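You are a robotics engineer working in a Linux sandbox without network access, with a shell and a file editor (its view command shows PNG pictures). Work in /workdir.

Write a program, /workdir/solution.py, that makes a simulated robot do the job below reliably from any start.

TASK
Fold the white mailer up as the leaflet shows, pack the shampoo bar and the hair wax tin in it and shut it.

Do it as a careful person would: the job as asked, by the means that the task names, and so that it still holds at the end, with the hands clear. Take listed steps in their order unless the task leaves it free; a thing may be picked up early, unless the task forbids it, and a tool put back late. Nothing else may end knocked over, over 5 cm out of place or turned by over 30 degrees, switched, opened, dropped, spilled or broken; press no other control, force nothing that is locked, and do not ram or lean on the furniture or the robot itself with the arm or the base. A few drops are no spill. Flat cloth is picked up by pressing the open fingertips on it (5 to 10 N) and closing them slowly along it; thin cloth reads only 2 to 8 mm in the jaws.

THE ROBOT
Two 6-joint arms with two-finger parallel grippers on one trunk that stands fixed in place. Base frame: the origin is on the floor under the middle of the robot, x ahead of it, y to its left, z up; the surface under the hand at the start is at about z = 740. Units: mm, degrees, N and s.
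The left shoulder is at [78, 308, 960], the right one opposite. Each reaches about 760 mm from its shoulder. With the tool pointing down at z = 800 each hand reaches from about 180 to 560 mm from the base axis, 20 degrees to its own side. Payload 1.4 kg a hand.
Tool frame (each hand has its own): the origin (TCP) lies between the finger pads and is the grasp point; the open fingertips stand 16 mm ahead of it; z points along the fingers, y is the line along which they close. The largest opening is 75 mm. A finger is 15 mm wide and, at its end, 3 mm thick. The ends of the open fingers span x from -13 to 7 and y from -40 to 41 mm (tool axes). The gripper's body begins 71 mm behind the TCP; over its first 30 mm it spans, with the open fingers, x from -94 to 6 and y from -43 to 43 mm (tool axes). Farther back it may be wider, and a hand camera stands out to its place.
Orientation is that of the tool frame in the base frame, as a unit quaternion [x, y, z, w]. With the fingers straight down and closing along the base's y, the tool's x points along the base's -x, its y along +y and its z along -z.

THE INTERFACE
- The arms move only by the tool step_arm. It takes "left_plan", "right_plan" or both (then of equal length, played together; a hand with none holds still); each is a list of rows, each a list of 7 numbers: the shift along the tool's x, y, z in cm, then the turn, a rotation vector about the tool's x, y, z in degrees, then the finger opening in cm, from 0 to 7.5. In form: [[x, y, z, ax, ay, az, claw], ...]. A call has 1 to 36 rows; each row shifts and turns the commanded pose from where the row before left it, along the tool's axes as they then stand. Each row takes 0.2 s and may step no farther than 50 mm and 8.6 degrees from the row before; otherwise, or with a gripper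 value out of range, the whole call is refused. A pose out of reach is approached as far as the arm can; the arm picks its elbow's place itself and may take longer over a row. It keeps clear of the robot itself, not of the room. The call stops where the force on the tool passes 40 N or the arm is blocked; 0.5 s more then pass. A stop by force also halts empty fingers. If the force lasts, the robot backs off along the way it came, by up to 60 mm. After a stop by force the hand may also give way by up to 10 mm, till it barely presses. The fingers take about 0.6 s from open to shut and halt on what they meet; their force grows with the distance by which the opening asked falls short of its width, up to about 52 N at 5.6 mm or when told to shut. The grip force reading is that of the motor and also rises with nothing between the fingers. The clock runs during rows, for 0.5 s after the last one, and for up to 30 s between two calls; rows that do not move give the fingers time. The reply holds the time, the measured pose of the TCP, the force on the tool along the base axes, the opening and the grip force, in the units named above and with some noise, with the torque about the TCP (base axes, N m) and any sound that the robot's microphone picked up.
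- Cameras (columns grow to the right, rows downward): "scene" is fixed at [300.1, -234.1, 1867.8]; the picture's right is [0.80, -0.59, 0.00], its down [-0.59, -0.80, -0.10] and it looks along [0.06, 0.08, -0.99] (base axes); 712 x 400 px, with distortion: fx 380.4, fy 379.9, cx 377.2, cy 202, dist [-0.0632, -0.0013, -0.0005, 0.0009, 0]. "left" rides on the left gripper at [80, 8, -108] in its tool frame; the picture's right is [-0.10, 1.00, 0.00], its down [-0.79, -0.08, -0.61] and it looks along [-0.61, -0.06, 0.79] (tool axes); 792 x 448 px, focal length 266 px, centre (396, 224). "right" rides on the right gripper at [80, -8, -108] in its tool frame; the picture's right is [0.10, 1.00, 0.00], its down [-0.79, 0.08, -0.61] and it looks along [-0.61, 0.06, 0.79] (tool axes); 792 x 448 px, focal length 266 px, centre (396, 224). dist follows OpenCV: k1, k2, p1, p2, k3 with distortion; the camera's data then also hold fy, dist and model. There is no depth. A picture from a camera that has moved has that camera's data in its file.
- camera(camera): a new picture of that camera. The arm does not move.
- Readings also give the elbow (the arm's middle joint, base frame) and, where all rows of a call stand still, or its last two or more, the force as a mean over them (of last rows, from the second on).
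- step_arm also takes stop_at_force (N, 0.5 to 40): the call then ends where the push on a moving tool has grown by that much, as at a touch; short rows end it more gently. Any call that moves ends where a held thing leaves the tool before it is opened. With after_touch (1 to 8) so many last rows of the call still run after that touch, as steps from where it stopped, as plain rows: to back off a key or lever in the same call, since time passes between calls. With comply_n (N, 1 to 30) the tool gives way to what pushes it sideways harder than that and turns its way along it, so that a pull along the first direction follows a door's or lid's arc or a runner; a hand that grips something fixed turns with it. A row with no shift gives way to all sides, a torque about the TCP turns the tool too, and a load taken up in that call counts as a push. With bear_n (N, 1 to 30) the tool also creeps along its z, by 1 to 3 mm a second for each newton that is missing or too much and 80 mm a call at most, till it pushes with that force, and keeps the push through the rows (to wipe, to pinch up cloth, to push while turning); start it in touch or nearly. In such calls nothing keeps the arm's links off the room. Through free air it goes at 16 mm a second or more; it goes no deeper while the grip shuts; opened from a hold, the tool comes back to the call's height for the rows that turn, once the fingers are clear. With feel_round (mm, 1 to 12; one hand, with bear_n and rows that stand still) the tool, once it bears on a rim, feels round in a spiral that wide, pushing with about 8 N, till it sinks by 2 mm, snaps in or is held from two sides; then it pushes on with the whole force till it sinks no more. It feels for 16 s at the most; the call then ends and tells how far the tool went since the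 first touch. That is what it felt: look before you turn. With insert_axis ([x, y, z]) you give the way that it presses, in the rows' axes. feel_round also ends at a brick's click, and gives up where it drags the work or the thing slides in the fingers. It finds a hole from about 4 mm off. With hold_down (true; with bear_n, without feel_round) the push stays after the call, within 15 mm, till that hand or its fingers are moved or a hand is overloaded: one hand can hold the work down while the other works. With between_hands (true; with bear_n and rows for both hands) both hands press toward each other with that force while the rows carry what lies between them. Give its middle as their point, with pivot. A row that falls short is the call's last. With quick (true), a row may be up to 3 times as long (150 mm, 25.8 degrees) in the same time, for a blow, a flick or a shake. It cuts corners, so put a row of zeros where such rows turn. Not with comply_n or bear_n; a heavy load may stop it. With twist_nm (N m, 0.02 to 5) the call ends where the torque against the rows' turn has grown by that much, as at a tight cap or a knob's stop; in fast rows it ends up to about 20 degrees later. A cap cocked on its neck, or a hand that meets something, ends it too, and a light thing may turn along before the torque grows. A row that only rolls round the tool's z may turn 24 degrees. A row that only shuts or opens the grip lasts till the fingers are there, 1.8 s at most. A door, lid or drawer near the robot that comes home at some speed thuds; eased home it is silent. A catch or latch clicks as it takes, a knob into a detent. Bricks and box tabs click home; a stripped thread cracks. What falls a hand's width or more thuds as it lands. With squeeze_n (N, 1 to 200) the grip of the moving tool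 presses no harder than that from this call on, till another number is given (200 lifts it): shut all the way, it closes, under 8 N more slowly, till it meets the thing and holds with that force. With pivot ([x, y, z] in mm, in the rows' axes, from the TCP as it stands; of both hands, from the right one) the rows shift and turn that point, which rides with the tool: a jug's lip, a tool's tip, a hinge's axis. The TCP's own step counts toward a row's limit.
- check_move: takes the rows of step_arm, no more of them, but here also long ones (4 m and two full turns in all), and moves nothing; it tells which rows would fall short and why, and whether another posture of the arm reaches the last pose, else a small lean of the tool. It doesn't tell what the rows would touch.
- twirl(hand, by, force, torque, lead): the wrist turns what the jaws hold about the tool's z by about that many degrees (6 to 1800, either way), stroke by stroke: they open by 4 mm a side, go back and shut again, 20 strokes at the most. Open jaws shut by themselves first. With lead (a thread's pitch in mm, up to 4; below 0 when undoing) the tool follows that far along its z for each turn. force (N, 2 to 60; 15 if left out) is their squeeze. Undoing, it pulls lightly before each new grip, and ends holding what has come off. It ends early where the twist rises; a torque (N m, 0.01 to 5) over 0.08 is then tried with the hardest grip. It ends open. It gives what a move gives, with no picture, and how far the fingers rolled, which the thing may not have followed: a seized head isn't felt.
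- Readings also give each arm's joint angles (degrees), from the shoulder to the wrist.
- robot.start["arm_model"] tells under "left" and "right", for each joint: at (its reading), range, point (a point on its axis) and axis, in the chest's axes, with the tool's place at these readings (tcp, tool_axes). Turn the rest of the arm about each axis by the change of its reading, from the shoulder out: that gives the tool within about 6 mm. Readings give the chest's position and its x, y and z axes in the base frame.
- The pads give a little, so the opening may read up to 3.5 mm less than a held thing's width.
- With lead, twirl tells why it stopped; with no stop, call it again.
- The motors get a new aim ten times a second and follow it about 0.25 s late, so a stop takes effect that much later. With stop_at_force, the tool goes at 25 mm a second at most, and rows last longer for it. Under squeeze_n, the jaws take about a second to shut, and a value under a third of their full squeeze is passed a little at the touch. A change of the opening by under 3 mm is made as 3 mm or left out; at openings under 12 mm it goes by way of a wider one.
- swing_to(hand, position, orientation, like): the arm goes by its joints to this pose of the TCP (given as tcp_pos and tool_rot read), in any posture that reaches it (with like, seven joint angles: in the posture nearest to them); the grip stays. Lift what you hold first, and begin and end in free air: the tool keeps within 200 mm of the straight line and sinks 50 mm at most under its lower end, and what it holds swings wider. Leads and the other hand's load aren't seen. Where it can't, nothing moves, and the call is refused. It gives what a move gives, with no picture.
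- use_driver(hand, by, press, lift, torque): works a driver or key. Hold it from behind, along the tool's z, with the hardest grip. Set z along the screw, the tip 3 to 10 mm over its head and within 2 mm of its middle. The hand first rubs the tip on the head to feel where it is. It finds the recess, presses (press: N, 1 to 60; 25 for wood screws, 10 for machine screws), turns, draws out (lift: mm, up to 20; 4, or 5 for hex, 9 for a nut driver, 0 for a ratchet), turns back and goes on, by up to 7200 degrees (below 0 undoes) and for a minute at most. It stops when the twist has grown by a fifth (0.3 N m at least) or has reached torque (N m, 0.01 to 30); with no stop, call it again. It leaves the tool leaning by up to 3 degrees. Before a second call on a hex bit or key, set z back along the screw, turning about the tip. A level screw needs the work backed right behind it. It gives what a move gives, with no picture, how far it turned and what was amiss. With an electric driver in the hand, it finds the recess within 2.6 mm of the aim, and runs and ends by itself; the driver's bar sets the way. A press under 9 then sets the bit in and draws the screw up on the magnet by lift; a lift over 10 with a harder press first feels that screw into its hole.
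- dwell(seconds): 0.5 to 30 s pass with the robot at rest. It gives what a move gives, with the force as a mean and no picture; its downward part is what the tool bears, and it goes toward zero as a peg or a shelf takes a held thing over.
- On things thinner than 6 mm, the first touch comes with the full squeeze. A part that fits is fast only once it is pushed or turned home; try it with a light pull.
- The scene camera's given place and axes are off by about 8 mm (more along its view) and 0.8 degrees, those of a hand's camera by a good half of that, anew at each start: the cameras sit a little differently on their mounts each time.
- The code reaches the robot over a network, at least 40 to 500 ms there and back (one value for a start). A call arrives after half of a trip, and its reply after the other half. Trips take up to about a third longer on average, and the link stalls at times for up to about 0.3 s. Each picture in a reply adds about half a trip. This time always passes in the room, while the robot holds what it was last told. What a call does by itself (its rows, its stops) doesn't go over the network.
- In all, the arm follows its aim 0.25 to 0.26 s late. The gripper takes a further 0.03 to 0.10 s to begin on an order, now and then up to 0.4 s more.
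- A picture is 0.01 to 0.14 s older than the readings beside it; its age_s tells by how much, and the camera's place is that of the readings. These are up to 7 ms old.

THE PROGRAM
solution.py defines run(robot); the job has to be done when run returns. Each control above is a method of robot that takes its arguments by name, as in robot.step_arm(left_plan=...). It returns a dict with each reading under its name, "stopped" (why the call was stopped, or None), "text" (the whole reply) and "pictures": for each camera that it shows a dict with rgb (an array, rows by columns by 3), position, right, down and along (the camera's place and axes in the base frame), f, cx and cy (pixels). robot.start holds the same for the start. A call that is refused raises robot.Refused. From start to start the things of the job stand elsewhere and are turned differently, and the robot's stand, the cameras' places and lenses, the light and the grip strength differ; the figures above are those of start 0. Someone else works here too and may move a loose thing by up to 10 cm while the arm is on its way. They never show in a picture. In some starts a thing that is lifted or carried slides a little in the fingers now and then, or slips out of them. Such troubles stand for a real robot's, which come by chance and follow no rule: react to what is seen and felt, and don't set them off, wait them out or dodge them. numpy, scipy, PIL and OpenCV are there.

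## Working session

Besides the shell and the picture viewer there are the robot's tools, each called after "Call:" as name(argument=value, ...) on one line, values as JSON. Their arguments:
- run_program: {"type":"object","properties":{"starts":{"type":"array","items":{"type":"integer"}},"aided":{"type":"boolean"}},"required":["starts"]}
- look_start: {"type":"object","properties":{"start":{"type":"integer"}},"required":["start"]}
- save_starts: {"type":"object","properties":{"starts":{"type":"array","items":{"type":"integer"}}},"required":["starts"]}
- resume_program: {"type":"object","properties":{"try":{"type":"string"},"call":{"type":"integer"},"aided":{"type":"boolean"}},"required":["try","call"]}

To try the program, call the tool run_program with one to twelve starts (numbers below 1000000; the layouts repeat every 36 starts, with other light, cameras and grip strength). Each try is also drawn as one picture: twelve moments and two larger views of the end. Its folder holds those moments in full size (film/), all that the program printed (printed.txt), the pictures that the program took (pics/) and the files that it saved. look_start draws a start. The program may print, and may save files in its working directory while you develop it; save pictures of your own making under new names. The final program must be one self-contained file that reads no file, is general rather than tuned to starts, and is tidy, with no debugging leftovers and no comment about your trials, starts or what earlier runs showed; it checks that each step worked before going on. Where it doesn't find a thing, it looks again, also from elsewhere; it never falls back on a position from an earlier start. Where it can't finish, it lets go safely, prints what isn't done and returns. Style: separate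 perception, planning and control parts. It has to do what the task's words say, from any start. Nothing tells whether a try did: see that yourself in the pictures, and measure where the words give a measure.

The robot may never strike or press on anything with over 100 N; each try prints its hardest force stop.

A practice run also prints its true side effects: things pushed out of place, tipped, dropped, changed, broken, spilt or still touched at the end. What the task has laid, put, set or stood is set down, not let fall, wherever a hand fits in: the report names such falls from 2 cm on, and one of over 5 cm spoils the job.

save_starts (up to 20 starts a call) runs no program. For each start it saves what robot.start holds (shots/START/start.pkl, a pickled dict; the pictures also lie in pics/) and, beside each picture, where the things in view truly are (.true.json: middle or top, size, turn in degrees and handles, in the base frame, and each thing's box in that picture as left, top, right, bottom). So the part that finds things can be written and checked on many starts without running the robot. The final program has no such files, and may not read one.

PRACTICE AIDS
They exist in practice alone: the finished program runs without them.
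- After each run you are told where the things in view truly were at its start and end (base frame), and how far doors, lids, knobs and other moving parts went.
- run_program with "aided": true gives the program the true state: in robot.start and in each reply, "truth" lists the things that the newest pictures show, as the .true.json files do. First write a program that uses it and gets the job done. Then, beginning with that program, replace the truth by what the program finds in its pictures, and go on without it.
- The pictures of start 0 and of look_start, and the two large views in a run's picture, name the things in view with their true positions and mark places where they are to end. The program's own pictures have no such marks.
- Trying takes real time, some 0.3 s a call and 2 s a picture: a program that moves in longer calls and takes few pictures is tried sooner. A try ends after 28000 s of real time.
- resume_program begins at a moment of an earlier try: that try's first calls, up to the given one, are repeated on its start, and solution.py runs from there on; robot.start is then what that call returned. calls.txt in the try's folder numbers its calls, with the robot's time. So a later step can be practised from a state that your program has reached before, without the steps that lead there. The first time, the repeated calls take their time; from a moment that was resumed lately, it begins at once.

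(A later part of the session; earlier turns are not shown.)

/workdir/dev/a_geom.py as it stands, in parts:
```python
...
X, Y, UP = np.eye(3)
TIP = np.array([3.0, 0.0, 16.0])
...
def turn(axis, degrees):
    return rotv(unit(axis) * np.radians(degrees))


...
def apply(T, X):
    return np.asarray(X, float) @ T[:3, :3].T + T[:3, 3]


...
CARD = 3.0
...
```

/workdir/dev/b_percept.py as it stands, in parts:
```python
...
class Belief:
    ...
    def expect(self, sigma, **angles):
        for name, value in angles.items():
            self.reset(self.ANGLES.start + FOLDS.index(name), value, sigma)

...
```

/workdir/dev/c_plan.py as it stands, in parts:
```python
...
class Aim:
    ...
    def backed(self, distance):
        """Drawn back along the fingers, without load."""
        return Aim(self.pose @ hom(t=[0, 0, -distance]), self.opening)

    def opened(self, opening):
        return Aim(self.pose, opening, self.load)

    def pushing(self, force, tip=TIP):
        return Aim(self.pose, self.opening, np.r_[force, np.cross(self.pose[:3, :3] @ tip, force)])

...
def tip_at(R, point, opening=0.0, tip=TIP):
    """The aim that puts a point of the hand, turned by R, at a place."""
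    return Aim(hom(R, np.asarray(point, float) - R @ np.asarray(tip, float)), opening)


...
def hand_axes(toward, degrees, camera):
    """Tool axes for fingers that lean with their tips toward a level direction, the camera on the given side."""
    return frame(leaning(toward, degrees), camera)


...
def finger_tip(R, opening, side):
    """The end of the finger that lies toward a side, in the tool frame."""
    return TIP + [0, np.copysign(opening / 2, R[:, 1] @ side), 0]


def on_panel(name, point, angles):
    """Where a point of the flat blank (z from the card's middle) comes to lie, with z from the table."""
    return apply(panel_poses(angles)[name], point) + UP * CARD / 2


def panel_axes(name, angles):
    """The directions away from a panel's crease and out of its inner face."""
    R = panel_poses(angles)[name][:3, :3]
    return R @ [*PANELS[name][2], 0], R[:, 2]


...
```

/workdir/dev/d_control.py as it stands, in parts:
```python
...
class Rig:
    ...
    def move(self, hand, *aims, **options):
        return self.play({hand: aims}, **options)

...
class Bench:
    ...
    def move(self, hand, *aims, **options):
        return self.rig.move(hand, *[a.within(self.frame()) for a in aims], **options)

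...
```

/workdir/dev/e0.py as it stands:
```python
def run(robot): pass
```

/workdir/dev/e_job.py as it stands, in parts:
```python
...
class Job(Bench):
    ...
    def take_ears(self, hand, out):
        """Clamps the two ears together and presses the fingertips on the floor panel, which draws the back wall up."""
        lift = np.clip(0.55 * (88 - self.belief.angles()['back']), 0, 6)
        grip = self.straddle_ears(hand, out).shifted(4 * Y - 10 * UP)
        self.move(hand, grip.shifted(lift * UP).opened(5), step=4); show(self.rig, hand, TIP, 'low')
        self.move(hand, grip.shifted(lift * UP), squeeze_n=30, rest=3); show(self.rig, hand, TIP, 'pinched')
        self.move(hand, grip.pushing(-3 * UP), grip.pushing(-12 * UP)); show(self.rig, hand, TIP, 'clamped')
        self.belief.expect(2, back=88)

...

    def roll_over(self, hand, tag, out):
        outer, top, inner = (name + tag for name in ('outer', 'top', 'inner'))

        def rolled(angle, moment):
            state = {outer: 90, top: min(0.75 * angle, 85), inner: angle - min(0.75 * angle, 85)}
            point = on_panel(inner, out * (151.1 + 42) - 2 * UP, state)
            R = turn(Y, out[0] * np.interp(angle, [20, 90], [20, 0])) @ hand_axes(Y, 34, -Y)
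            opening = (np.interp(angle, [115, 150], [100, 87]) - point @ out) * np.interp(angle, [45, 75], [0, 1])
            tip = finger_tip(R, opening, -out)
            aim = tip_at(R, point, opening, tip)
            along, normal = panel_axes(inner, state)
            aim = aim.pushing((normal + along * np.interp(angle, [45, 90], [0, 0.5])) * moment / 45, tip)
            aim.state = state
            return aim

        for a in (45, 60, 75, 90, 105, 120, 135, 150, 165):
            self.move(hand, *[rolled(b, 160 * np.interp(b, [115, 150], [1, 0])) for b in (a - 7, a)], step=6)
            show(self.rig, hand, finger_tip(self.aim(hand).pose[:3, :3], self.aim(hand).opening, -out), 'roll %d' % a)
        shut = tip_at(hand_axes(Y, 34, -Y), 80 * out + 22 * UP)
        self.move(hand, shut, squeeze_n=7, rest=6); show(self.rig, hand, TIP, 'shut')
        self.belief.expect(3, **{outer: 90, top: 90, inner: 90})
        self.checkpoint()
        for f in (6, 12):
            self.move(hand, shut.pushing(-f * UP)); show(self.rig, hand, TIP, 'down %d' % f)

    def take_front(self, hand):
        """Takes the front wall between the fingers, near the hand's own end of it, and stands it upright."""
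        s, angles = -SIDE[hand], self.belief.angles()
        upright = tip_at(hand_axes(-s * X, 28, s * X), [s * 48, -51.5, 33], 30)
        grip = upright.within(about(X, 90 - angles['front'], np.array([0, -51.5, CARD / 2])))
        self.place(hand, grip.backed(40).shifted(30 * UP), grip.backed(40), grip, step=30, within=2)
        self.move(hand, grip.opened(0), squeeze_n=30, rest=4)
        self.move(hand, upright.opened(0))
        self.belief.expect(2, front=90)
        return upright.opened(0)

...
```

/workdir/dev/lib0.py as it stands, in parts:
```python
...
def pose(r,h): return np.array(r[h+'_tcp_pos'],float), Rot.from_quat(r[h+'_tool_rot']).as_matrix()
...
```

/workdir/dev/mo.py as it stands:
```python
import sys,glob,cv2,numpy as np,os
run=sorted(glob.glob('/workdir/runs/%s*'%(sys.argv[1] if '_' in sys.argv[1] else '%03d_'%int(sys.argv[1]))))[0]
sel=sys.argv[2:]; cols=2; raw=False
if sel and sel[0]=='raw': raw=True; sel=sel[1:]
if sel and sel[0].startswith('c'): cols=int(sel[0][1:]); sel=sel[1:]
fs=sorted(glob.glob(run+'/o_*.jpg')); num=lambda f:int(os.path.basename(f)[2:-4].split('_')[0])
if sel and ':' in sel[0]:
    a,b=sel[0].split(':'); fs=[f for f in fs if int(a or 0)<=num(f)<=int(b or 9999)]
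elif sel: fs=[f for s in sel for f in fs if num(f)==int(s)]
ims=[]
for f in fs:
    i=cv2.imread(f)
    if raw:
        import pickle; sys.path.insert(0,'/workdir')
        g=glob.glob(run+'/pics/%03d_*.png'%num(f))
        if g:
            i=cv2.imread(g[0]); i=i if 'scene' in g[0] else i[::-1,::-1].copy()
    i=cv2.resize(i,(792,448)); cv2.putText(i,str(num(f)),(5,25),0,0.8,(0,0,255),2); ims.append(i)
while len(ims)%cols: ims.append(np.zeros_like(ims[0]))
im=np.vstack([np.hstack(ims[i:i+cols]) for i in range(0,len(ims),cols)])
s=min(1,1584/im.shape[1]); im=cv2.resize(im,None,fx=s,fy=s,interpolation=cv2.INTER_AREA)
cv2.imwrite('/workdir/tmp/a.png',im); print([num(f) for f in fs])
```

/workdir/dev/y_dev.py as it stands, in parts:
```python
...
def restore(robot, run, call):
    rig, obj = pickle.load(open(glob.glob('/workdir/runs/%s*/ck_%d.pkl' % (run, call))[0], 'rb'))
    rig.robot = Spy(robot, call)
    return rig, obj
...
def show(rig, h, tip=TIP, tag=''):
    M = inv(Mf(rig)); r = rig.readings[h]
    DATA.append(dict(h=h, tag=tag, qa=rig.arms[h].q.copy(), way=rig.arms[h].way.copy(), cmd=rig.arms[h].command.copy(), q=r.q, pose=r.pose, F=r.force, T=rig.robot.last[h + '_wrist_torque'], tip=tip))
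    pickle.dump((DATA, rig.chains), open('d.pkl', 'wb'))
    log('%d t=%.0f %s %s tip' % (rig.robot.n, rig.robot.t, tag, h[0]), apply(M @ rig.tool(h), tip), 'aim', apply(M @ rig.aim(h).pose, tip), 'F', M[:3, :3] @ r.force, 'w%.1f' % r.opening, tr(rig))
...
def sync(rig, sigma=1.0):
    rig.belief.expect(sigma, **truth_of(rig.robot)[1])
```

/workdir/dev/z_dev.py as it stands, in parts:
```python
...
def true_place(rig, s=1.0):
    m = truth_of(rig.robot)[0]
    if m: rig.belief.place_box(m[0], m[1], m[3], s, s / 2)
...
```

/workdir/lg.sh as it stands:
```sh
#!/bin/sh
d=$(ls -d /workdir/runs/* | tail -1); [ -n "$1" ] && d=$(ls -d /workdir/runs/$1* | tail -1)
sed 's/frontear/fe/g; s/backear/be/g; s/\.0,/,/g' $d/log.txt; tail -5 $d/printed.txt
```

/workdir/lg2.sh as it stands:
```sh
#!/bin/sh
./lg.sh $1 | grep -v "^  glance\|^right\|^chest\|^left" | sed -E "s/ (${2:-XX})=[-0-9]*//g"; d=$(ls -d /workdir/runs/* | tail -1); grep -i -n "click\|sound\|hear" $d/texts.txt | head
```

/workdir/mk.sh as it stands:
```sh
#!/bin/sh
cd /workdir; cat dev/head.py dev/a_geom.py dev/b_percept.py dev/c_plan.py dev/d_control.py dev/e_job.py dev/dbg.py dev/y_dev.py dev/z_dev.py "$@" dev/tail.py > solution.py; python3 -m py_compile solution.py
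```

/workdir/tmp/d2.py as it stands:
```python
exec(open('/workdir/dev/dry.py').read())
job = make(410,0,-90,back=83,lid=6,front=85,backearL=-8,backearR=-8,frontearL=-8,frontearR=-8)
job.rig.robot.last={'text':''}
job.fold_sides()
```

```bash
cd /workdir; python3 - <<'E'
s=open('dev/e_job.py').read()
a=s.index("    def roll_over"); b=s.index("    def take_front")
s=s[:a]+'''    def roll_over(self, hand, tag, out):
        outer, top, inner = (name + tag for name in ('outer', 'top', 'inner'))

        def rolled(angle, radius=32, moment=170):
            state = {outer: 90, top: min(angle - 10, 88), inner: angle - min(angle - 10, 88)}
            point = on_panel(inner, out * (151.1 + radius) - CARD / 2 * UP, state)
            lean = np.interp(angle, [20, 60, 90, 120, 150], [30, 48, 34, 15, 0])
            opening = (84.7 - point @ out) / np.cos(np.radians(lean)) + np.interp(angle, [45, 60], [4, 0])
            R = turn(Y, out[0] * lean) @ hand_axes(Y, 34, -Y)
            tip = finger_tip(R, opening, -out)
            aim = tip_at(R, point, opening, tip)
            force = panel_axes(inner, state)[1] * moment / radius
            lacking = 260 - np.cross(point - 83.2 * out, force) @ np.cross(out, UP)
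            height = apply(aim.pose, finger_tip(R, opening, out))[2]
            aim = aim.pushing(force - out * max(lacking, 0) / height * np.interp(angle, [45, 75], [0, 1]))
            aim.state = state
            return aim

        for a in (30, 45, 60, 75, 90, 105, 120, 135, 150, 165, 172, 178):
            self.move(hand, *[rolled(b) for b in (a - 5, a)], step=6)
            show(self.rig, hand, finger_tip(self.aim(hand).pose[:3, :3], self.aim(hand).opening, -out), 'roll %d' % a)
            if a in (90, 165): self.checkpoint()
        shut = rolled(180).backed(0)
        self.belief.expect(3, **{outer: 90, top: 90, inner: 90})
        self.move(hand, shut.opened(0), squeeze_n=7, rest=6); show(self.rig, hand, TIP, 'shut')
        for f in (6, 12):
            self.move(hand, shut.opened(0).pushing(-f * UP)); show(self.rig, hand, TIP, 'down %d' % f)

'''+s[b:]
s=s.replace("self.move(hand, grip.pushing(-3 * UP), grip.pushing(-12 * UP)); show","self.move(hand, grip.pushing(-3 * UP), grip.pushing(-20 * UP)); show")
open('dev/e_job.py','w').write(s)
E
cat > dev/e7.py <<'E'
def run(robot):
    rig, _ = restore(robot, '057', 235)
    job = self = Job(rig); sync(rig); true_place(rig)
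    self.move('right', self.aim('right').pushing(-20 * UP)); show(rig, 'right', TIP, 'hold')
    self.roll_over('left', 'L', -X)
    self.glance('left', 'right')
E
./mk.sh dev/e0.py; python3 tmp/d2.py | grep roll; ./mk.sh dev/e7.py
```

```text
fold_sides/roll_over:1159 margin 51 l j3@0 | l:f1-topL 3@1
fold_sides/roll_over:1159 margin 56 l j3@0 | l:f1-topL 0@1
fold_sides/roll_over:1159 margin 57 l j3@1 | l:f1-outerL 0@1 l:f1-topL 0@1
fold_sides/roll_over:1159 margin 57 l j3@1 | l:f1-topL 0@1
fold_sides/roll_over:1159 margin 57 l j3@1 | l:f1-topL 0@1
fold_sides/roll_over:1164 margin 55 l j3@0 | l:f1-topL -5@0 l:f1-innerL -5@0 l:f1-outerL -5@0
fold_sides/roll_over:1166 margin 54 l j3@0 | l:f1-topL -5@0 l:f1-innerL -5@0 l:f1-outerL -5@0
fold_sides/roll_over:1166 margin 53 l j3@0 | l:f1-topL -5@0 l:f1-innerL -5@0 l:f1-outerL -5@0
```

Call:
resume_program(try="057_start26", call=235, aided=true)

```text
start 26: the program ran to its end; ended at 475 s after 18 calls; force stops 0; side effects: order box is still touched; order box right back ear is still touched; order box right side is still touched; order box left inner is still touched; picture: runs/058_start26/film.png
truly, at the start (base frame, mm): white mailer middle [343.0, -45.0, 741.0], turned -167.0 degrees; shampoo bar middle [443.0, 338.0, 750.0], turned 104.0 degrees; white mailer inside top [344.0, -49.0, 743.0], turned -167.0 degrees; hair wax tin middle [366.0, -389.0, 749.0], turned 51.0 degrees; white mailer front wall middle [325.0, 35.0, 741.0], turned to 0.0 degrees (shut 90.0, open 0.0); white mailer left front ear middle [425.0, 56.0, 741.0], turned to -0.0 degrees (shut 90.0, open 0.0); white mailer right front ear middle [225.0, 12.0, 741.0], turned to -0.0 degrees (shut 90.0, open 0.0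); white mailer lid middle [378.0, -203.0, 741.0], turned to -0.0 degrees (shut 90.0, open 0.0); white mailer right lid wing middle [286.0, -224.0, 741.0], turned to 0.0 degrees (shut 90.0, open 0.0); white mailer tuck flap middle [395.0, -278.0, 741.0], turned to -0.0 degrees (shut 90.0, open 0.0); white mailer back wall middle [361.0, -125.0, 741.0], turned to -0.0 degrees (shut 90.0, open 0.0); white mailer right back ear middle [260.0, -146.0, 741.0], turned to 0.0 degrees (shut 90.0, open 0.0); white mailer left outer wall middle [454.0, -20.0, 741.0], turned to -0.0 degrees (shut 90.0, open 0.0); white mailer right outer wall middle [232.0, -69.0, 741.0], turned to -0.0 degrees (shut 90.0, open 0.0); white mailer left lid wing middle [470.0, -183.0, 741.0], turned to 0.0 degrees (shut 90.0, open 0.0); white mailer left wall top middle [487.0, -13.0, 741.0], turned to -0.0 degrees (shut 90.0, open 0.0)
truly, at the end (base frame, mm): white mailer middle [418.0, -2.0, 741.0], turned -91.0 degrees; shampoo bar middle [442.0, 335.0, 750.0], turned 104.0 degrees; white mailer inside top [422.0, -2.0, 743.0], turned -91.0 degrees; hair wax tin middle [366.0, -389.0, 749.0], turned 51.0 degrees; white mailer left inner wall middle [420.0, 65.0, 774.0], turned to 62.1 degrees (shut 90.0, open 0.0); white mailer right back ear middle [448.0, -82.0, 772.0], turned to 90.1 degrees (shut 90.0, open 0.0); white mailer left outer wall middle [420.0, 82.0, 772.0], turned to 88.9 degrees (shut 90.0, open 0.0); white mailer left wall top middle [420.0, 79.0, 802.0], turned to 96.4 degrees (shut 90.0, open 0.0); white mailer left front ear middle [389.0, 79.0, 772.0], turned to 89.3 degrees (shut 90.0, open 0.0); white mailer right outer wall middle [416.0, -116.0, 742.0], turned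 to 0.7 degrees (shut 90.0, open 0.0); white mailer right front ear middle [385.0, -81.0, 772.0], turned to 90.4 degrees (shut 90.0, open 0.0); white mailer right wall top middle [415.0, -150.0, 742.0], turned to 0.0 degrees (shut 90.0, open 0.0); white mailer front wall middle [365.0, -1.0, 772.0], turned to 85.4 degrees (shut 90.0, open 0.0); white mailer back wall middle [472.0, -3.0, 772.0], turned to 85.7 degrees (shut 90.0, open 0.0); white mailer right inner wall middle [415.0, -182.0, 743.0], turned to -0.0 degrees (shut 90.0, open 0.0); white mailer left lid wing middle [486.0, 91.0, 851.0], turned to -0.0 degrees (shut 90.0, open 0.0)
truly, parts that move: white mailer front wall turns from 90 (shut) to 0 (open) degrees: 0 at the start, 0 to 89.5 on the way, 85.4 at the end; white mailer left front ear turns from 90 (shut) to 0 (open) degrees: -0 at the start, -0 to 102.4 on the way, 89.3 at the end; white mailer right front ear turns from 90 (shut) to 0 (open) degrees: -0 at the start, -0 to 90.4 on the way, 90.4 at the end; white mailer lid turns from 90 (shut) to 0 (open) degrees: -0 at the start, -7.2 to -0 on the way, -7.2 at the end; white mailer right lid wing turns from 90 (shut) to 0 (open) degrees: 0 at the start, 0 to 0.7 on the way, 0.7 at the end; white mailer tuck flap turns from 90 (shut) to 0 (open) degrees: -0 at the start, -0 to -0 on the way, -0 at the end; white mailer back wall turns from 90 (shut) to 0 (open) degrees: -0 at the start, -0 to 85.7 on the way, 85.7 at the end; white mailer right back ear turns from 90 (shut) to 0 (open) degrees: 0 at the start, 0 to 90.7 on the way, 90.1 at the end
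```

```bash
cd /workdir; ./lg2.sh "" "wingR|outerR|lid|beR|feR" | cut -c1-260
```

```text
236 t=451 hold r tip [79.   7.7 -0.9] aim [79.1 15.   3. ] F [-1.8 -0.7 20.4] w2.3 T[418, -2, 742, -91, 0] innerL=8 topL=9 back=86 feL=91 outerL=90 front=85
237 t=453 roll 30 l tip [-50.1  -9.9 101.3] aim [-66.2   0.   97.5] F [0.7 3.  3.2] w26.6 T[418, -2, 741, -91, 0] innerL=14 topL=30 feL=94 outerL=91 beL=94 back=86 front=85
238 t=454 roll 45 l tip [-47.  -10.3  98.2] aim [-57.7  -0.   91.9] F [-2.4 -2.8  8.4] w39.9 T[418, -2, 741, -91, 0] innerL=7 topL=39 feL=98 outerL=91 beL=99 back=86 front=85
239 t=455 roll 60 l tip [-39.8  -6.9 101.1] aim [-51.   -0.   84.3] F [-2.6 -4.5 10.8] w49.4 T[418, -2, 741, -91, 0] topL=91 innerL=5 outerL=91 feL=102 beL=106 back=86 front=85
240 t=456 roll 75 l tip [-33.2  -5.1  97.1] aim [-46.5  -0.   75.2] F [-4.1 -3.3  8.5] w49.4 T[418, -2, 741, -91, 0] topL=90 innerL=9 outerL=91 feL=102 beL=105 back=86 front=85
241 t=458 roll 90 l tip [-27.2  -2.4  91. ] aim [-44.5  -0.   65.3] F [-4.1 -6.9  9.2] w49.4 T[418, -2, 741, -91, 0] innerL=14 topL=89 outerL=91 feL=102 beL=105 back=86 front=85
checkpoint 241
242 t=459 roll 105 l tip [-25.6  -0.1  79.7] aim [-45.1  -0.   56. ] F [-1.5 -3.9  9.8] w42.6 T[418, -2, 741, -91, 0] innerL=20 topL=88 outerL=91 feL=101 beL=103 front=85
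243 t=461 roll 120 l tip [-23.9   2.6  62.3] aim [-47.9  -0.   48.1] F [1.  1.9 3.5] w39.1 T[418, -2, 741, -91, 0] innerL=40 topL=94 outerL=91 feL=95 beL=96 front=85 back=86
244 t=462 roll 135 l tip [-23.5   3.1  54.1] aim [-52.7  -0.   41.3] F [-0.7 -0.7  3.6] w31.2 T[418, -2, 741, -91, 0] innerL=34 topL=95 outerL=90 feL=94 beL=95 front=85 back=86
245 t=464 roll 150 l tip [-22.4   3.2  47.9] aim [-59.1  -0.   35.9] F [-0.5 -1.5  1.5] w25.1 T[418, -2, 741, -91, 0] innerL=31 topL=95 outerL=89 feL=92 beL=93 front=85 back=86
246 t=465 roll 165 l tip [-18.2   5.8  49.9] aim [-66.7  -0.   32.3] F [0.4 1.3 1.1] w18.2 T[419, -2, 741, -91, 0] innerL=28 topL=89 outerL=86 feL=89 beL=90 front=85 back=86
checkpoint 246
247 t=467 roll 172 l tip [-17.5   7.5  50.7] aim [-70.5  -0.   31.4] F [-0.   0.8  0.7] w14.1 T[419, -2, 741, -91, 0] innerL=28 topL=87 back=86 outerL=85 front=85 beL=90 feL=89
248 t=468 roll 178 l tip [-17.2   9.7  52.5] aim [-73.8  -0.   30.9] F [ 0.6  0.1 -0.5] w11.0 T[419, -2, 741, -91, 0] innerL=27 topL=86 back=86 front=85 outerL=83 beL=89 feL=88
249 t=471 shut l tip [-53.2  17.4  51.1] aim [-79.8  -0.   30.8] F [3.6 0.7 3.4] w0.0 T[419, -2, 741, -91, 0] innerL=44 topL=77 beL=89 outerL=84 feL=88 back=86
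250 t=473 down 6 l tip [-61.2   8.8  39.7] aim [-79.8  -0.   30.8] F [2.5 1.5 2.6] w0.0 T[418, -2, 741, -91, 0] innerL=75 topL=71 outerL=87 beL=89 feL=89 back=86 front=85
251 t=474 down 12 l tip [-65.6  -2.   26.2] aim [-79.8  -0.   30.8] F [ 1.6 -1.3  6.9] w0.0 T[418, -2, 741, -91, 0] innerL=62 outerL=89 topL=96 feL=89 beL=89 front=85 back=86
```

```bash
cd /workdir; python3 - <<'E'
s=open('dev/e_job.py').read()
a=s.index("        def rolled(angle"); b=s.index("        shut = rolled(180)")
s=s[:a]+'''        def rolled(angle, anchored=1.0, radius=32, moment=130):
            state = {outer: 90, top: min(angle - 8, 88), inner: angle - min(angle - 8, 88)}
            point = on_panel(inner, out * (151.1 + radius) - CARD / 2 * UP, state)
            lean = min(0.47 * (180 - angle), 57)
            opening = min((84.7 - point @ out) / np.cos(np.radians(lean)), 64) if angle > 60 else 62
            R = turn(Y, out[0] * lean) @ hand_axes(Y, 34, -Y)
            tip = finger_tip(R, opening, -out)
            aim = tip_at(R, point, opening, tip)
            force = panel_axes(inner, state)[1] * moment / np.interp(angle, [90, 100], [radius + 7, radius])
            lacking = 230 - np.cross(point - 83.2 * out, force) @ np.cross(out, UP)
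            aim = aim.pushing(force - anchored * out * max(lacking / 30, 4))
            aim.state = state
            return aim

        def see(tag):
            R, w = self.aim(hand).pose[:3, :3], self.aim(hand).opening
            show(self.rig, hand, finger_tip(R, w, -out), tag + ' o' + str(self.tip(hand, finger_tip(R, w, out))))
        self.move(hand, rolled(16, 0, 36, 60), step=10); see('ready')
        self.move(hand, rolled(30, 0), rolled(45, 0), rolled(60, 0), step=6); see('60')
        self.move(hand, rolled(60), step=6); see('anchored')
        for a in (75, 90, 105, 120, 135, 150, 165, 172, 178):
            self.move(hand, *[rolled(b) for b in (a - 5, a)], step=6); see('roll %d' % a)
            if a in (90, 165): self.checkpoint()
'''+s[b:]
s=s.replace("shut = rolled(180).backed(0)","shut = rolled(180).backed(0).pushing(-3 * out)").replace("shut.opened(0).pushing(-f * UP)","shut.opened(0).pushing(-f * UP - 3 * out)")
open('dev/e_job.py','w').write(s)
E
./mk.sh dev/e0.py; python3 tmp/d2.py | grep roll; ./mk.sh dev/e7.py
```

```text
fold_sides/roll_over:1164 margin 51 l j3@0 | l:f1-topL 4@1
fold_sides/roll_over:1164 margin 53 l j3@0 | l:f1-topL 2@1
fold_sides/roll_over:1164 margin 55 l j3@0 | l:f1-topL 1@1
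fold_sides/roll_over:1168 margin 56 l j3@0 | l:f1-topL -5@0 l:f1-innerL -5@0 l:f1-outerL -5@0
fold_sides/roll_over:1170 margin 55 l j3@0 | l:f1-topL -5@0 l:f1-innerL -5@0 l:f1-outerL -5@0
fold_sides/roll_over:1170 margin 54 l j3@0 | l:f1-topL -5@0 l:f1-innerL -5@0 l:f1-outerL -5@0
```

Call:
resume_program(try="057_start26", call=235, aided=true)

```text
start 26: the program ran to its end; ended at 472 s after 18 calls; force stops 0; side effects: order box is still touched; order box right back ear is still touched; order box right side is still touched; order box left side is still touched; order box left inner is still touched; picture: runs/059_start26/film.png
truly, at the start (base frame, mm): white mailer middle [343.0, -45.0, 741.0], turned -167.0 degrees; shampoo bar middle [443.0, 338.0, 750.0], turned 104.0 degrees; white mailer inside top [344.0, -49.0, 743.0], turned -167.0 degrees; hair wax tin middle [366.0, -389.0, 749.0], turned 51.0 degrees; white mailer front wall middle [325.0, 35.0, 741.0], turned to 0.0 degrees (shut 90.0, open 0.0); white mailer left front ear middle [425.0, 56.0, 741.0], turned to -0.0 degrees (shut 90.0, open 0.0); white mailer right front ear middle [225.0, 12.0, 741.0], turned to -0.0 degrees (shut 90.0, open 0.0); white mailer lid middle [378.0, -203.0, 741.0], turned to -0.0 degrees (shut 90.0, open 0.0); white mailer right lid wing middle [286.0, -224.0, 741.0], turned to 0.0 degrees (shut 90.0, open 0.0); white mailer tuck flap middle [395.0, -278.0, 741.0], turned to -0.0 degrees (shut 90.0, open 0.0); white mailer back wall middle [361.0, -125.0, 741.0], turned to -0.0 degrees (shut 90.0, open 0.0); white mailer right back ear middle [260.0, -146.0, 741.0], turned to 0.0 degrees (shut 90.0, open 0.0); white mailer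 left outer wall middle [454.0, -20.0, 741.0], turned to -0.0 degrees (shut 90.0, open 0.0); white mailer right outer wall middle [232.0, -69.0, 741.0], turned to -0.0 degrees (shut 90.0, open 0.0); white mailer left lid wing middle [470.0, -183.0, 741.0], turned to 0.0 degrees (shut 90.0, open 0.0); white mailer left wall top middle [487.0, -13.0, 741.0], turned to -0.0 degrees (shut 90.0, open 0.0)
truly, at the end (base frame, mm): white mailer middle [418.0, -3.0, 741.0], turned -91.0 degrees; shampoo bar middle [442.0, 335.0, 750.0], turned 104.0 degrees; white mailer inside top [422.0, -3.0, 743.0], turned -91.0 degrees; hair wax tin middle [366.0, -389.0, 749.0], turned 51.0 degrees; white mailer left wall top middle [420.0, 77.0, 802.0], turned to 96.1 degrees (shut 90.0, open 0.0); white mailer left inner wall middle [420.0, 63.0, 774.0], turned to 64.3 degrees (shut 90.0, open 0.0); white mailer left outer wall middle [420.0, 80.0, 772.0], turned to 89.8 degrees (shut 90.0, open 0.0); white mailer right back ear middle [448.0, -84.0, 772.0], turned to 90.1 degrees (shut 90.0, open 0.0); white mailer left front ear middle [389.0, 77.0, 772.0], turned to 91.4 degrees (shut 90.0, open 0.0); white mailer right outer wall middle [416.0, -117.0, 742.0], turned to 0.7 degrees (shut 90.0, open 0.0); white mailer left back ear middle [451.0, 75.0, 772.0], turned to 92.0 degrees (shut 90.0, open 0.0); white mailer right front ear middle [386.0, -82.0, 772.0], turned to 90.4 degrees (shut 90.0, open 0.0); white mailer right wall top middle [416.0, -151.0, 742.0], turned to 0.0 degrees (shut 90.0, open 0.0); white mailer front wall middle [365.0, -2.0, 772.0], turned to 85.7 degrees (shut 90.0, open 0.0); white mailer back wall middle [472.0, -4.0, 772.0], turned to 85.7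 degrees (shut 90.0, open 0.0); white mailer left lid wing middle [486.0, 90.0, 851.0], turned to -0.0 degrees (shut 90.0, open 0.0)
truly, parts that move: white mailer front wall turns from 90 (shut) to 0 (open) degrees: 0 at the start, 0 to 85.7 on the way, 85.7 at the end; white mailer left front ear turns from 90 (shut) to 0 (open) degrees: -0 at the start, -0 to 98.1 on the way, 91.4 at the end; white mailer right front ear turns from 90 (shut) to 0 (open) degrees: -0 at the start, -0 to 90.4 on the way, 90.4 at the end; white mailer lid turns from 90 (shut) to 0 (open) degrees: -0 at the start, -0 to -0 on the way, -0 at the end; white mailer right lid wing turns from 90 (shut) to 0 (open) degrees: 0 at the start, 0 to 0 on the way, 0 at the end; white mailer tuck flap turns from 90 (shut) to 0 (open) degrees: -0 at the start, -0 to -0 on the way, -0 at the end; white mailer back wall turns from 90 (shut) to 0 (open) degrees: -0 at the start, -0 to 85.7 on the way, 85.7 at the end; white mailer right back ear turns from 90 (shut) to 0 (open) degrees: 0 at the start, 0 to 90.5 on the way, 90.1 at the end
```

```bash
cd /workdir; ./lg2.sh "" "wingR|outerR|lid|beR|feR" | cut -c1-260
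```

```text
236 t=451 hold r tip [79.   7.7 -0.9] aim [79.1 15.   3. ] F [-1.8 -0.7 20.4] w2.3 T[418, -2, 742, -91, 0] innerL=8 topL=9 back=86 feL=91 outerL=90 front=85
237 t=453 ready o[-105.6   -0.6   53.2] l tip [-72.1  -0.6 105.4] aim [-73.8  -0.  104.4] F [-0.2  0.7  4.2] w61.9 T[418, -2, 742, -91, 0] innerL=9 topL=10 outerL=91 feL=94 back=86 front=85
238 t=455 60 o[-85.1  -0.6  32.1] l tip [-50.8  -0.6  83.8] aim [-50.9  -0.   84.1] F [-2.6 -1.1  4. ] w62.3 T[418, -2, 741, -91, 0] topL=45 innerL=13 outerL=91 feL=94 back=86 front=85
239 t=456 anchored o[-84.   -1.2  32.2] l tip [-49.8  -1.2  83.9] aim [-50.9  -0.   84.1] F [-6.3  0.3  2.1] w62.3 T[418, -2, 741, -91, 0] topL=45 innerL=12 outerL=91 feL=96 back=86 front=85
240 t=457 roll 75 o[-83.8  -0.8  30.1] l tip [-45.3  -1.2  74.6] aim [-46.4  -0.   75. ] F [-4.7 -1.  -0.4] w59.3 T[418, -2, 741, -91, 0] topL=60 innerL=12 outerL=91 feL=98 back=86 front=85
241 t=458 roll 90 o[-83.9  -0.8  30. ] l tip [-43.8  -0.9  66.8] aim [-44.5  -0.   65. ] F [-5.5 -1.5  2. ] w54.3 T[418, -2, 741, -91, 0] topL=73 innerL=12 outerL=91 feL=98 back=86 front=85
checkpoint 241
242 t=459 roll 105 o[-85.2  -0.8  28.7] l tip [-45.7  -1.   56.9] aim [-45.1   0.   56. ] F [-2.6  0.1  2. ] w47.1 T[418, -2, 741, -91, 0] topL=91 outerL=91 innerL=10 feL=98 back=86 front=85
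243 t=460 roll 120 o[-83.5  -0.9  30.2] l tip [-46.8  -1.   50.1] aim [-47.9  -0.   48.1] F [-6.7 -2.2  0.6] w42.2 T[418, -2, 741, -91, 0] topL=94 outerL=91 innerL=20 feL=98 front=85 back=86
244 t=462 roll 135 o[-83.2  -1.   29.9] l tip [-51.4  -1.1  42.6] aim [-52.7  -0.   41.3] F [-5.9 -1.5  1.1] w33.8 T[418, -2, 742, -91, 0] topL=94 outerL=91 innerL=37 feL=96 front=85 back=86
245 t=463 roll 150 o[-81.5  -1.5  31. ] l tip [-56.   -1.6  37.8] aim [-59.1   0.   35.9] F [-6.7 -3.   1.4] w27.0 T[418, -2, 742, -91, 0] topL=95 outerL=91 innerL=51 feL=95 front=86 back=86
246 t=464 roll 165 o[-80.3  -1.3  31.9] l tip [-62.3  -1.4  34.4] aim [-66.7  -0.   32.3] F [-9.6 -2.9  1.8] w19.4 T[418, -2, 742, -91, 0] topL=96 outerL=90 innerL=64 feL=94 front=86 back=86
checkpoint 246
247 t=465 roll 172 o[-77.8  -1.   34.1] l tip [-63.6  -1.1  35.4] aim [-70.5  -0.   31.4] F [-13.3  -6.7   3.6] w19.0 T[418, -3, 743, -91, 1] topL=96 outerL=90 innerL=64 feL=93 front=86 back=86
248 t=466 roll 178 o[-75.9  -0.9  35.1] l tip [-65.   -0.9  35.7] aim [-73.8  -0.   30.9] F [-11.4  -4.4   2.7] w18.6 T[418, -3, 743, -91, 1] topL=96 innerL=64 outerL=90 feL=92 front=86 back=86
249 t=469 shut l tip [-72.7  -0.1  33.8] aim [-79.8  -0.   30.8] F [-3.7 -1.7  0.6] w19.4 T[418, -3, 742, -91, 0] topL=96 innerL=64 outerL=90 feL=92 front=86 back=86
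250 t=470 down 6 l tip [-73.5  -0.7  32.2] aim [-79.8  -0.   30.8] F [-2.3 -0.2  6. ] w19.4 T[418, -3, 741, -91, 0] topL=96 innerL=64 outerL=90 feL=92 front=86 back=86
251 t=472 down 12 l tip [-74.2  -1.3  31.4] aim [-79.8  -0.   30.8] F [-4.3 -3.4 13.4] w19.4 T[418, -3, 741, -91, 0] topL=96 innerL=64 outerL=90 feL=92 front=86 back=86
```

```bash
cd /workdir; python3 - <<'E'
s=open('dev/e_job.py').read()
a=s.index("        def rolled(angle"); b=s.index("    def take_front")
s=s[:a]+'''        def rolled(angle, anchored=1.0, radius=32, moment=130):
            bent = np.interp(angle, [8, 98, 156, 168, 180], [0, 90, 92, 76, 70])
            state = {outer: 90, top: bent, inner: angle - bent}
            point = on_panel(inner, out * (151.1 + radius) - CARD / 2 * UP, state)
            lean = np.radians(np.interp(angle, [60, 90, 120, 140, 150, 156, 180], [56, 42, 22, 4, -7, -9, 0]))
            gap = 84.7 - point @ out
            opening = gap / np.cos(lean) if lean > 0 else gap * np.cos(lean) - (62.6 - point[2]) * np.sin(lean)
            opening = opening if angle > 60 else 62
            R = turn(Y, out[0] * np.degrees(lean)) @ hand_axes(Y, 34, -Y)
            tip = finger_tip(R, opening, -out)
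            aim = tip_at(R, point, opening, tip)
            force = panel_axes(inner, state)[1] * moment / np.interp(angle, [90, 100], [radius + 7, radius])
            lacking = 230 - np.cross(point - 83.2 * out, force) @ np.cross(out, UP)
            aim = aim.pushing(force - anchored * out * max(lacking / np.interp(angle, [135, 150], [30, 45]), 4))
            aim.state = state
            return aim

        def see(tag):
            R, w = self.aim(hand).pose[:3, :3], self.rig.readings[hand].opening
            show(self.rig, hand, finger_tip(R, w, -out), tag + ' o' + str(self.tip(hand, finger_tip(R, w, out))))
        if not resumed:
            self.move(hand, rolled(16, 0, 36, 60), step=10); see('ready')
            self.move(hand, rolled(30, 0), rolled(45, 0), rolled(60, 0), step=6); see('60')
            self.move(hand, rolled(60), step=6); see('anchored')
        for a in (75, 90, 105, 120, 135, 145, 156)[2 * resumed:]:
            self.move(hand, *[rolled(b) for b in (a - 5, a)], step=6); see('roll %d' % a)
        self.checkpoint()
        for a in (162, 168, 174, 180):
            self.move(hand, rolled(a).opened(0), squeeze_n=7.9, rest=1); see('roll %d' % a)
        self.belief.expect(3, **{outer: 90, top: 90, inner: 90})
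        self.checkpoint()
        shut = rolled(180).backed(0)
        for w in (12, 15, 18):
            self.move(hand, shut.opened(w).pushing(-3 * out), rest=3); see('open %d' % w)

'''+s[b:]
s=s.replace("def roll_over(self, hand, tag, out):","def roll_over(self, hand, tag, out, resumed=0):")
open('dev/e_job.py','w').write(s)
E
cat > dev/e7.py <<'E'
def run(robot):
    rig, _ = restore(robot, '059', 241)
    job = self = Job(rig); sync(rig); true_place(rig)
    self.roll_over('left', 'L', -X, 1)
    self.glance('left', 'right')
E
./mk.sh dev/e0.py; python3 tmp/d2.py | grep roll; ./mk.sh dev/e7.py
```

```text
fold_sides/roll_over:1168 margin 55 l j3@0 | l:f1-topL 0@1
fold_sides/roll_over:1168 margin 63 l j3@0 | RODS -3@1 l:f1-outerL -0@0 l:f1-topL -0@1
fold_sides/roll_over:1171 margin 62 l j3@0 | RODS 6@0
fold_sides/roll_over:1176 margin 56 l j3@0 | l:f1-topL 1@0 l:f1-innerL 1@0
fold_sides/roll_over:1176 margin 56 l j3@0 | l:f1-topL 2@0 l:f1-innerL 2@0
fold_sides/roll_over:1176 margin 56 l j3@0 | l:f1-topL 4@0 l:f1-innerL 4@0
```

Call:
resume_program(try="059_start26", call=241, aided=true)

```text
start 26: the program ran to its end; ended at 476 s after 14 calls; force stops 0; side effects: order box is still touched; order box right back ear is still touched; order box left side is still touched; order box left inner is still touched; picture: runs/060_start26/film.png
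truly, at the start (base frame, mm): white mailer middle [343.0, -45.0, 741.0], turned -167.0 degrees; shampoo bar middle [443.0, 338.0, 750.0], turned 104.0 degrees; white mailer inside top [344.0, -49.0, 743.0], turned -167.0 degrees; hair wax tin middle [366.0, -389.0, 749.0], turned 51.0 degrees; white mailer front wall middle [325.0, 35.0, 741.0], turned to 0.0 degrees (shut 90.0, open 0.0); white mailer left front ear middle [425.0, 56.0, 741.0], turned to -0.0 degrees (shut 90.0, open 0.0); white mailer right front ear middle [225.0, 12.0, 741.0], turned to -0.0 degrees (shut 90.0, open 0.0); white mailer lid middle [378.0, -203.0, 741.0], turned to -0.0 degrees (shut 90.0, open 0.0); white mailer right lid wing middle [286.0, -224.0, 741.0], turned to 0.0 degrees (shut 90.0, open 0.0); white mailer tuck flap middle [395.0, -278.0, 741.0], turned to -0.0 degrees (shut 90.0, open 0.0); white mailer back wall middle [361.0, -125.0, 741.0], turned to -0.0 degrees (shut 90.0, open 0.0); white mailer right back ear middle [260.0, -146.0, 741.0], turned to 0.0 degrees (shut 90.0, open 0.0); white mailer left outer wall middle [454.0, -20.0, 741.0], turned to -0.0 degrees (shut 90.0, open 0.0); white mailer right outer wall middle [232.0, -69.0, 741.0], turned to -0.0 degrees (shut 90.0, open 0.0); white mailer left lid wing middle [470.0, -183.0, 741.0], turned to 0.0 degrees (shut 90.0, open 0.0); white mailer left wall top middle [487.0, -13.0, 741.0], turned to -0.0 degrees (shut 90.0, open 0.0)
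truly, at the end (base frame, mm): white mailer middle [420.0, -6.0, 741.0], turned -92.0 degrees; shampoo bar middle [442.0, 335.0, 750.0], turned 104.0 degrees; white mailer inside top [424.0, -6.0, 743.0], turned -92.0 degrees; hair wax tin middle [366.0, -389.0, 749.0], turned 51.0 degrees; white mailer left wall top middle [422.0, 74.0, 802.0], turned to 90.8 degrees (shut 90.0, open 0.0); white mailer left inner wall middle [421.0, 61.0, 774.0], turned to 70.4 degrees (shut 90.0, open 0.0); white mailer left outer wall middle [422.0, 77.0, 772.0], turned to 90.6 degrees (shut 90.0, open 0.0); white mailer right back ear middle [449.0, -86.0, 772.0], turned to 90.4 degrees (shut 90.0, open 0.0); white mailer left front ear middle [391.0, 74.0, 772.0], turned to 94.1 degrees (shut 90.0, open 0.0); white mailer right outer wall middle [417.0, -119.0, 742.0], turned to 0.7 degrees (shut 90.0, open 0.0); white mailer left back ear middle [453.0, 72.0, 772.0], turned to 94.0 degrees (shut 90.0, open 0.0); white mailer right front ear middle [386.0, -84.0, 772.0], turned to 90.4 degrees (shut 90.0, open 0.0); white mailer right wall top middle [416.0, -153.0, 742.0], turned to 0.0 degrees (shut 90.0, open 0.0); white mailer front wall middle [366.0, -4.0, 772.0], turned to 85.6 degrees (shut 90.0, open 0.0); white mailer back wall middle [474.0, -7.0, 772.0], turned to 85.5 degrees (shut 90.0, open 0.0); white mailer left lid wing middle [489.0, 87.0, 851.0], turned to -0.0 degrees (shut 90.0, open 0.0)
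truly, parts that move: white mailer front wall turns from 90 (shut) to 0 (open) degrees: 0 at the start, 0 to 85.7 on the way, 85.6 at the end; white mailer left front ear turns from 90 (shut) to 0 (open) degrees: -0 at the start, -0 to 98.1 on the way, 94.1 at the end; white mailer right front ear turns from 90 (shut) to 0 (open) degrees: -0 at the start, -0 to 90.4 on the way, 90.4 at the end; white mailer lid turns from 90 (shut) to 0 (open) degrees: -0 at the start, -0 to -0 on the way, -0 at the end; white mailer right lid wing turns from 90 (shut) to 0 (open) degrees: 0 at the start, 0 to 0 on the way, 0 at the end; white mailer tuck flap turns from 90 (shut) to 0 (open) degrees: -0 at the start, -0 to -0 on the way, -0 at the end; white mailer back wall turns from 90 (shut) to 0 (open) degrees: -0 at the start, -0 to 85.7 on the way, 85.5 at the end; white mailer right back ear turns from 90 (shut) to 0 (open) degrees: 0 at the start, 0 to 90.4 on the way, 90.4 at the end
```

```bash
cd /workdir; ./lg2.sh "" "wingR|outerR|lid|beR|feR" | cut -c1-260
```

```text
242 t=460 roll 105 o[-84.1  -0.9  30.6] l tip [-44.7  -1.1  55.1] aim [-45.2  -0.   55.7] F [-2.7  3.3  1.1] w46.4 T[418, -2, 741, -91, 0] topL=93 innerL=11 outerL=91 feL=98 front=85 back=86
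243 t=461 roll 120 o[-83.3  -1.3  32.9] l tip [-47.1  -1.4  47.7] aim [-48.2  -0.   47.7] F [-5.7 -0.6 -2.5] w39.1 T[418, -2, 742, -91, 0] topL=94 innerL=25 outerL=91 feL=97 front=85 back=86
244 t=462 roll 135 o[-82.5  -1.4  32.9] l tip [-50.2  -1.5  38. ] aim [-52.5  -0.   40.9] F [-7.3 -3.4  0.8] w32.7 T[418, -2, 742, -91, 0] topL=95 innerL=42 outerL=91 feL=96 front=86 back=86
  !! STOP 245 stopped in row 2 (left hand): the held thing left the tool; the commanded pose is now the measured one []
245 t=464 roll 145 o[-85.7  -0.1  35.2] l tip [-58.    0.2  34.3] aim [-58.    0.2  34.3] F [-0.9  1.3  0.4] w27.7 T[419, -1, 742, -91, 1] topL=95 innerL=53 outerL=91 feL=95 front=86 back=86
  !! STOP 246 None ['left hand out of reach, approached as far as the arm can: row 3 (row 3: the arm would meet the other arm; short by 6.0 mm and 1.0 degrees)']
246 t=465 roll 156 o[-85.3  -0.7  35.4] l tip [-57.6  -0.5  33.4] aim [-57.6  -0.5  33.4] F [-4.6 -2.3  0.5] w27.7 T[419, -1, 742, -91, 1] topL=95 innerL=55 outerL=91 feL=95 front=86 back=86
checkpoint 246
  !! STOP 247 None ['left hand out of reach, approached as far as the arm can: row 1 (row 1: the arm would meet the other arm; short by 6.0 mm and 1.0 degrees)']
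247 t=467 roll 162 o[-84.5  -0.1  35.4] l tip [-62.8   0.1  33.5] aim [-62.8   0.1  33.5] F [-2.7  1.   2.1] w21.7 T[419, -2, 742, -91, 0] topL=95 innerL=65 outerL=91 feL=94 front=86 back=86
248 t=468 roll 168 o[-81.4   0.2  35.1] l tip [-59.8   0.2  33.7] aim [-66.9  -0.   33.1] F [-2.9  2.5  1.1] w21.7 T[419, -4, 742, -91, 0] topL=95 innerL=65 outerL=91 feL=94 front=86 back=86
249 t=470 roll 174 o[-79.1   0.9  34.3] l tip [-59.7   0.7  34.2] aim [-69.2  -0.   32.8] F [-8.2 -2.8  1.6] w19.4 T[420, -5, 742, -92, 0] topL=91 innerL=70 outerL=91 feL=94 front=86 back=86
250 t=471 roll 180 o[-78.8   1.1  34.3] l tip [-59.8   0.9  34.7] aim [-70.5  -0.   32.9] F [-2.   0.9  0.1] w19.0 T[420, -5, 741, -92, 0] topL=91 innerL=70 outerL=91 feL=94 front=86 back=86
checkpoint 250
251 t=472 open 12 o[-79.2   1.3  34.1] l tip [-60.2   1.   34.6] aim [-70.5  -0.   32.9] F [-2.3  2.4 -0.1] w19.0 T[420, -5, 741, -92, 0] topL=91 innerL=70 outerL=91 feL=94 front=86 back=86
252 t=474 open 15 o[-79.2   1.2  34.1] l tip [-60.2   0.9  34.6] aim [-70.5  -0.   32.9] F [-1.5  1.2 -0.1] w19.0 T[420, -6, 741, -92, 0] topL=91 innerL=70 outerL=91 feL=94 front=86 back=86
253 t=475 open 18 o[-79.2   1.2  34.1] l tip [-60.2   0.9  34.6] aim [-70.5  -0.   32.9] F [-2.1  1.6 -0.3] w19.0 T[420, -6, 741, -92, 0] topL=91 innerL=70 outerL=91 feL=94 front=86 back=86
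```

```bash
cd /workdir; python3 dev/mo.py 060 raw; ls runs/060*/film | head -20
```

```text
[254, 255]
00_448s.png
01_448s.png
02_448s.png
03_472s.png
04_472s.png
05_472s.png
06_472s.png
07_472s.png
08_472s.png
09_476s.png
10_476s.png
11_476s.png
```

View /workdir/tmp/a.png

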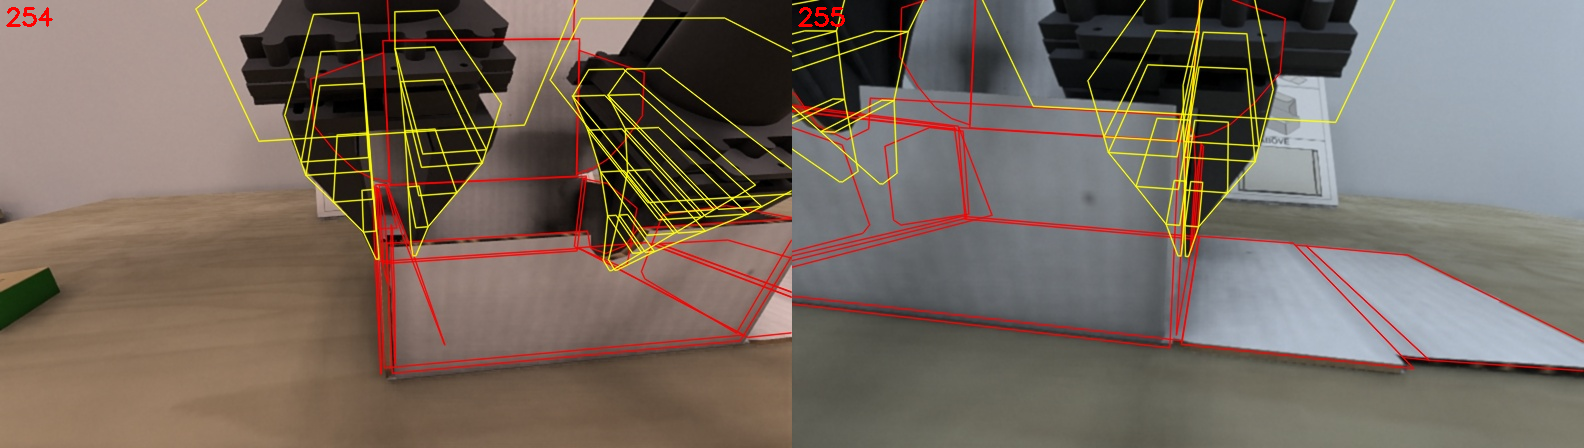

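```bash
cd /workdir; cat > dev/e7.py <<'E'
def run(robot):
    rig, _ = restore(robot, '059', 246)
    job = self = Job(rig); sync(rig); true_place(rig); hand = 'left'; out = -X
    def at(lean, push=3):
        w = rig.readings[hand].opening
        R = turn(Y, out[0] * lean) @ hand_axes(Y, 34, -Y)
        return tip_at(R, 84.7 * out + 30 * UP, 0, finger_tip(R, w, out)).pushing(-push * out)
    def see(tag):
        R, w = self.aim(hand).pose[:3, :3], self.rig.readings[hand].opening
        show(self.rig, hand, finger_tip(R, w, -out), tag + ' o' + str(self.tip(hand, finger_tip(R, w, out))))
    for lean in (3, -3, 2, 7, 2, -3, 2, 6, -3, 4, -3, 3, 0):
        self.move(hand, at(lean), squeeze_n=18, swing=2, rest=1); see('lean %d' % lean)
    self.checkpoint()
    for w in (12, 15, 18):
        self.move(hand, at(0).opened(w), rest=3); see('open %d' % w)
    self.glance('left', 'right')
E
./mk.sh dev/e7.py
```

```text
(no output)
```

Call:
resume_program(try="059_start26", call=246, aided=true)

```text
start 26: the program ran to its end; ended at 490 s after 18 calls; force stops 0; side effects: order box is still touched; order box right back ear is still touched; order box right side is still touched; order box left side is still touched; order box left inner is still touched; picture: runs/061_start26/film.png
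truly, at the start (base frame, mm): white mailer middle [343.0, -45.0, 741.0], turned -167.0 degrees; shampoo bar middle [443.0, 338.0, 750.0], turned 104.0 degrees; white mailer inside top [344.0, -49.0, 743.0], turned -167.0 degrees; hair wax tin middle [366.0, -389.0, 749.0], turned 51.0 degrees; white mailer front wall middle [325.0, 35.0, 741.0], turned to 0.0 degrees (shut 90.0, open 0.0); white mailer left front ear middle [425.0, 56.0, 741.0], turned to -0.0 degrees (shut 90.0, open 0.0); white mailer right front ear middle [225.0, 12.0, 741.0], turned to -0.0 degrees (shut 90.0, open 0.0); white mailer lid middle [378.0, -203.0, 741.0], turned to -0.0 degrees (shut 90.0, open 0.0); white mailer right lid wing middle [286.0, -224.0, 741.0], turned to 0.0 degrees (shut 90.0, open 0.0); white mailer tuck flap middle [395.0, -278.0, 741.0], turned to -0.0 degrees (shut 90.0, open 0.0); white mailer back wall middle [361.0, -125.0, 741.0], turned to -0.0 degrees (shut 90.0, open 0.0); white mailer right back ear middle [260.0, -146.0, 741.0], turned to 0.0 degrees (shut 90.0, open 0.0); white mailer left outer wall middle [454.0, -20.0, 741.0], turned to -0.0 degrees (shut 90.0, open 0.0); white mailer right outer wall middle [232.0, -69.0, 741.0], turned to -0.0 degrees (shut 90.0, open 0.0); white mailer left lid wing middle [470.0, -183.0, 741.0], turned to 0.0 degrees (shut 90.0, open 0.0); white mailer left wall top middle [487.0, -13.0, 741.0], turned to -0.0 degrees (shut 90.0, open 0.0)
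truly, at the end (base frame, mm): white mailer middle [419.0, -4.0, 741.0], turned -92.0 degrees; shampoo bar middle [442.0, 335.0, 750.0], turned 104.0 degrees; white mailer inside top [423.0, -4.0, 743.0], turned -92.0 degrees; hair wax tin middle [366.0, -389.0, 749.0], turned 51.0 degrees; white mailer left wall top middle [421.0, 76.0, 804.0], turned to 71.0 degrees (shut 90.0, open 0.0); white mailer left inner wall middle [421.0, 65.0, 776.0], turned to 92.7 degrees (shut 90.0, open 0.0); white mailer left outer wall middle [422.0, 80.0, 772.0], turned to 90.4 degrees (shut 90.0, open 0.0); white mailer right back ear middle [448.0, -84.0, 772.0], turned to 90.2 degrees (shut 90.0, open 0.0); white mailer left front ear middle [390.0, 77.0, 772.0], turned to 90.1 degrees (shut 90.0, open 0.0); white mailer right outer wall middle [416.0, -117.0, 742.0], turned to 0.7 degrees (shut 90.0, open 0.0); white mailer right front ear middle [386.0, -82.0, 772.0], turned to 90.4 degrees (shut 90.0, open 0.0); white mailer right wall top middle [415.0, -151.0, 742.0], turned to 0.0 degrees (shut 90.0, open 0.0); white mailer front wall middle [365.0, -2.0, 772.0], turned to 85.0 degrees (shut 90.0, open 0.0); white mailer back wall middle [473.0, -5.0, 772.0], turned to 85.7 degrees (shut 90.0, open 0.0); white mailer left lid wing middle [488.0, 89.0, 851.0], turned to -0.0 degrees (shut 90.0, open 0.0); white mailer right inner wall middle [415.0, -184.0, 743.0], turned to -0.0 degrees (shut 90.0, open 0.0)
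truly, parts that move: white mailer front wall turns from 90 (shut) to 0 (open) degrees: 0 at the start, 0 to 85.6 on the way, 85 at the end; white mailer left front ear turns from 90 (shut) to 0 (open) degrees: -0 at the start, -0 to 98.1 on the way, 90.1 at the end; white mailer right front ear turns from 90 (shut) to 0 (open) degrees: -0 at the start, -0 to 90.4 on the way, 90.4 at the end; white mailer lid turns from 90 (shut) to 0 (open) degrees: -0 at the start, -0 to -0 on the way, -0 at the end; white mailer right lid wing turns from 90 (shut) to 0 (open) degrees: 0 at the start, 0 to 0 on the way, 0 at the end; white mailer tuck flap turns from 90 (shut) to 0 (open) degrees: -0 at the start, -0 to -0 on the way, -0 at the end; white mailer back wall turns from 90 (shut) to 0 (open) degrees: -0 at the start, -0 to 85.7 on the way, 85.7 at the end; white mailer right back ear turns from 90 (shut) to 0 (open) degrees: 0 at the start, 0 to 90.3 on the way, 90.2 at the end
```

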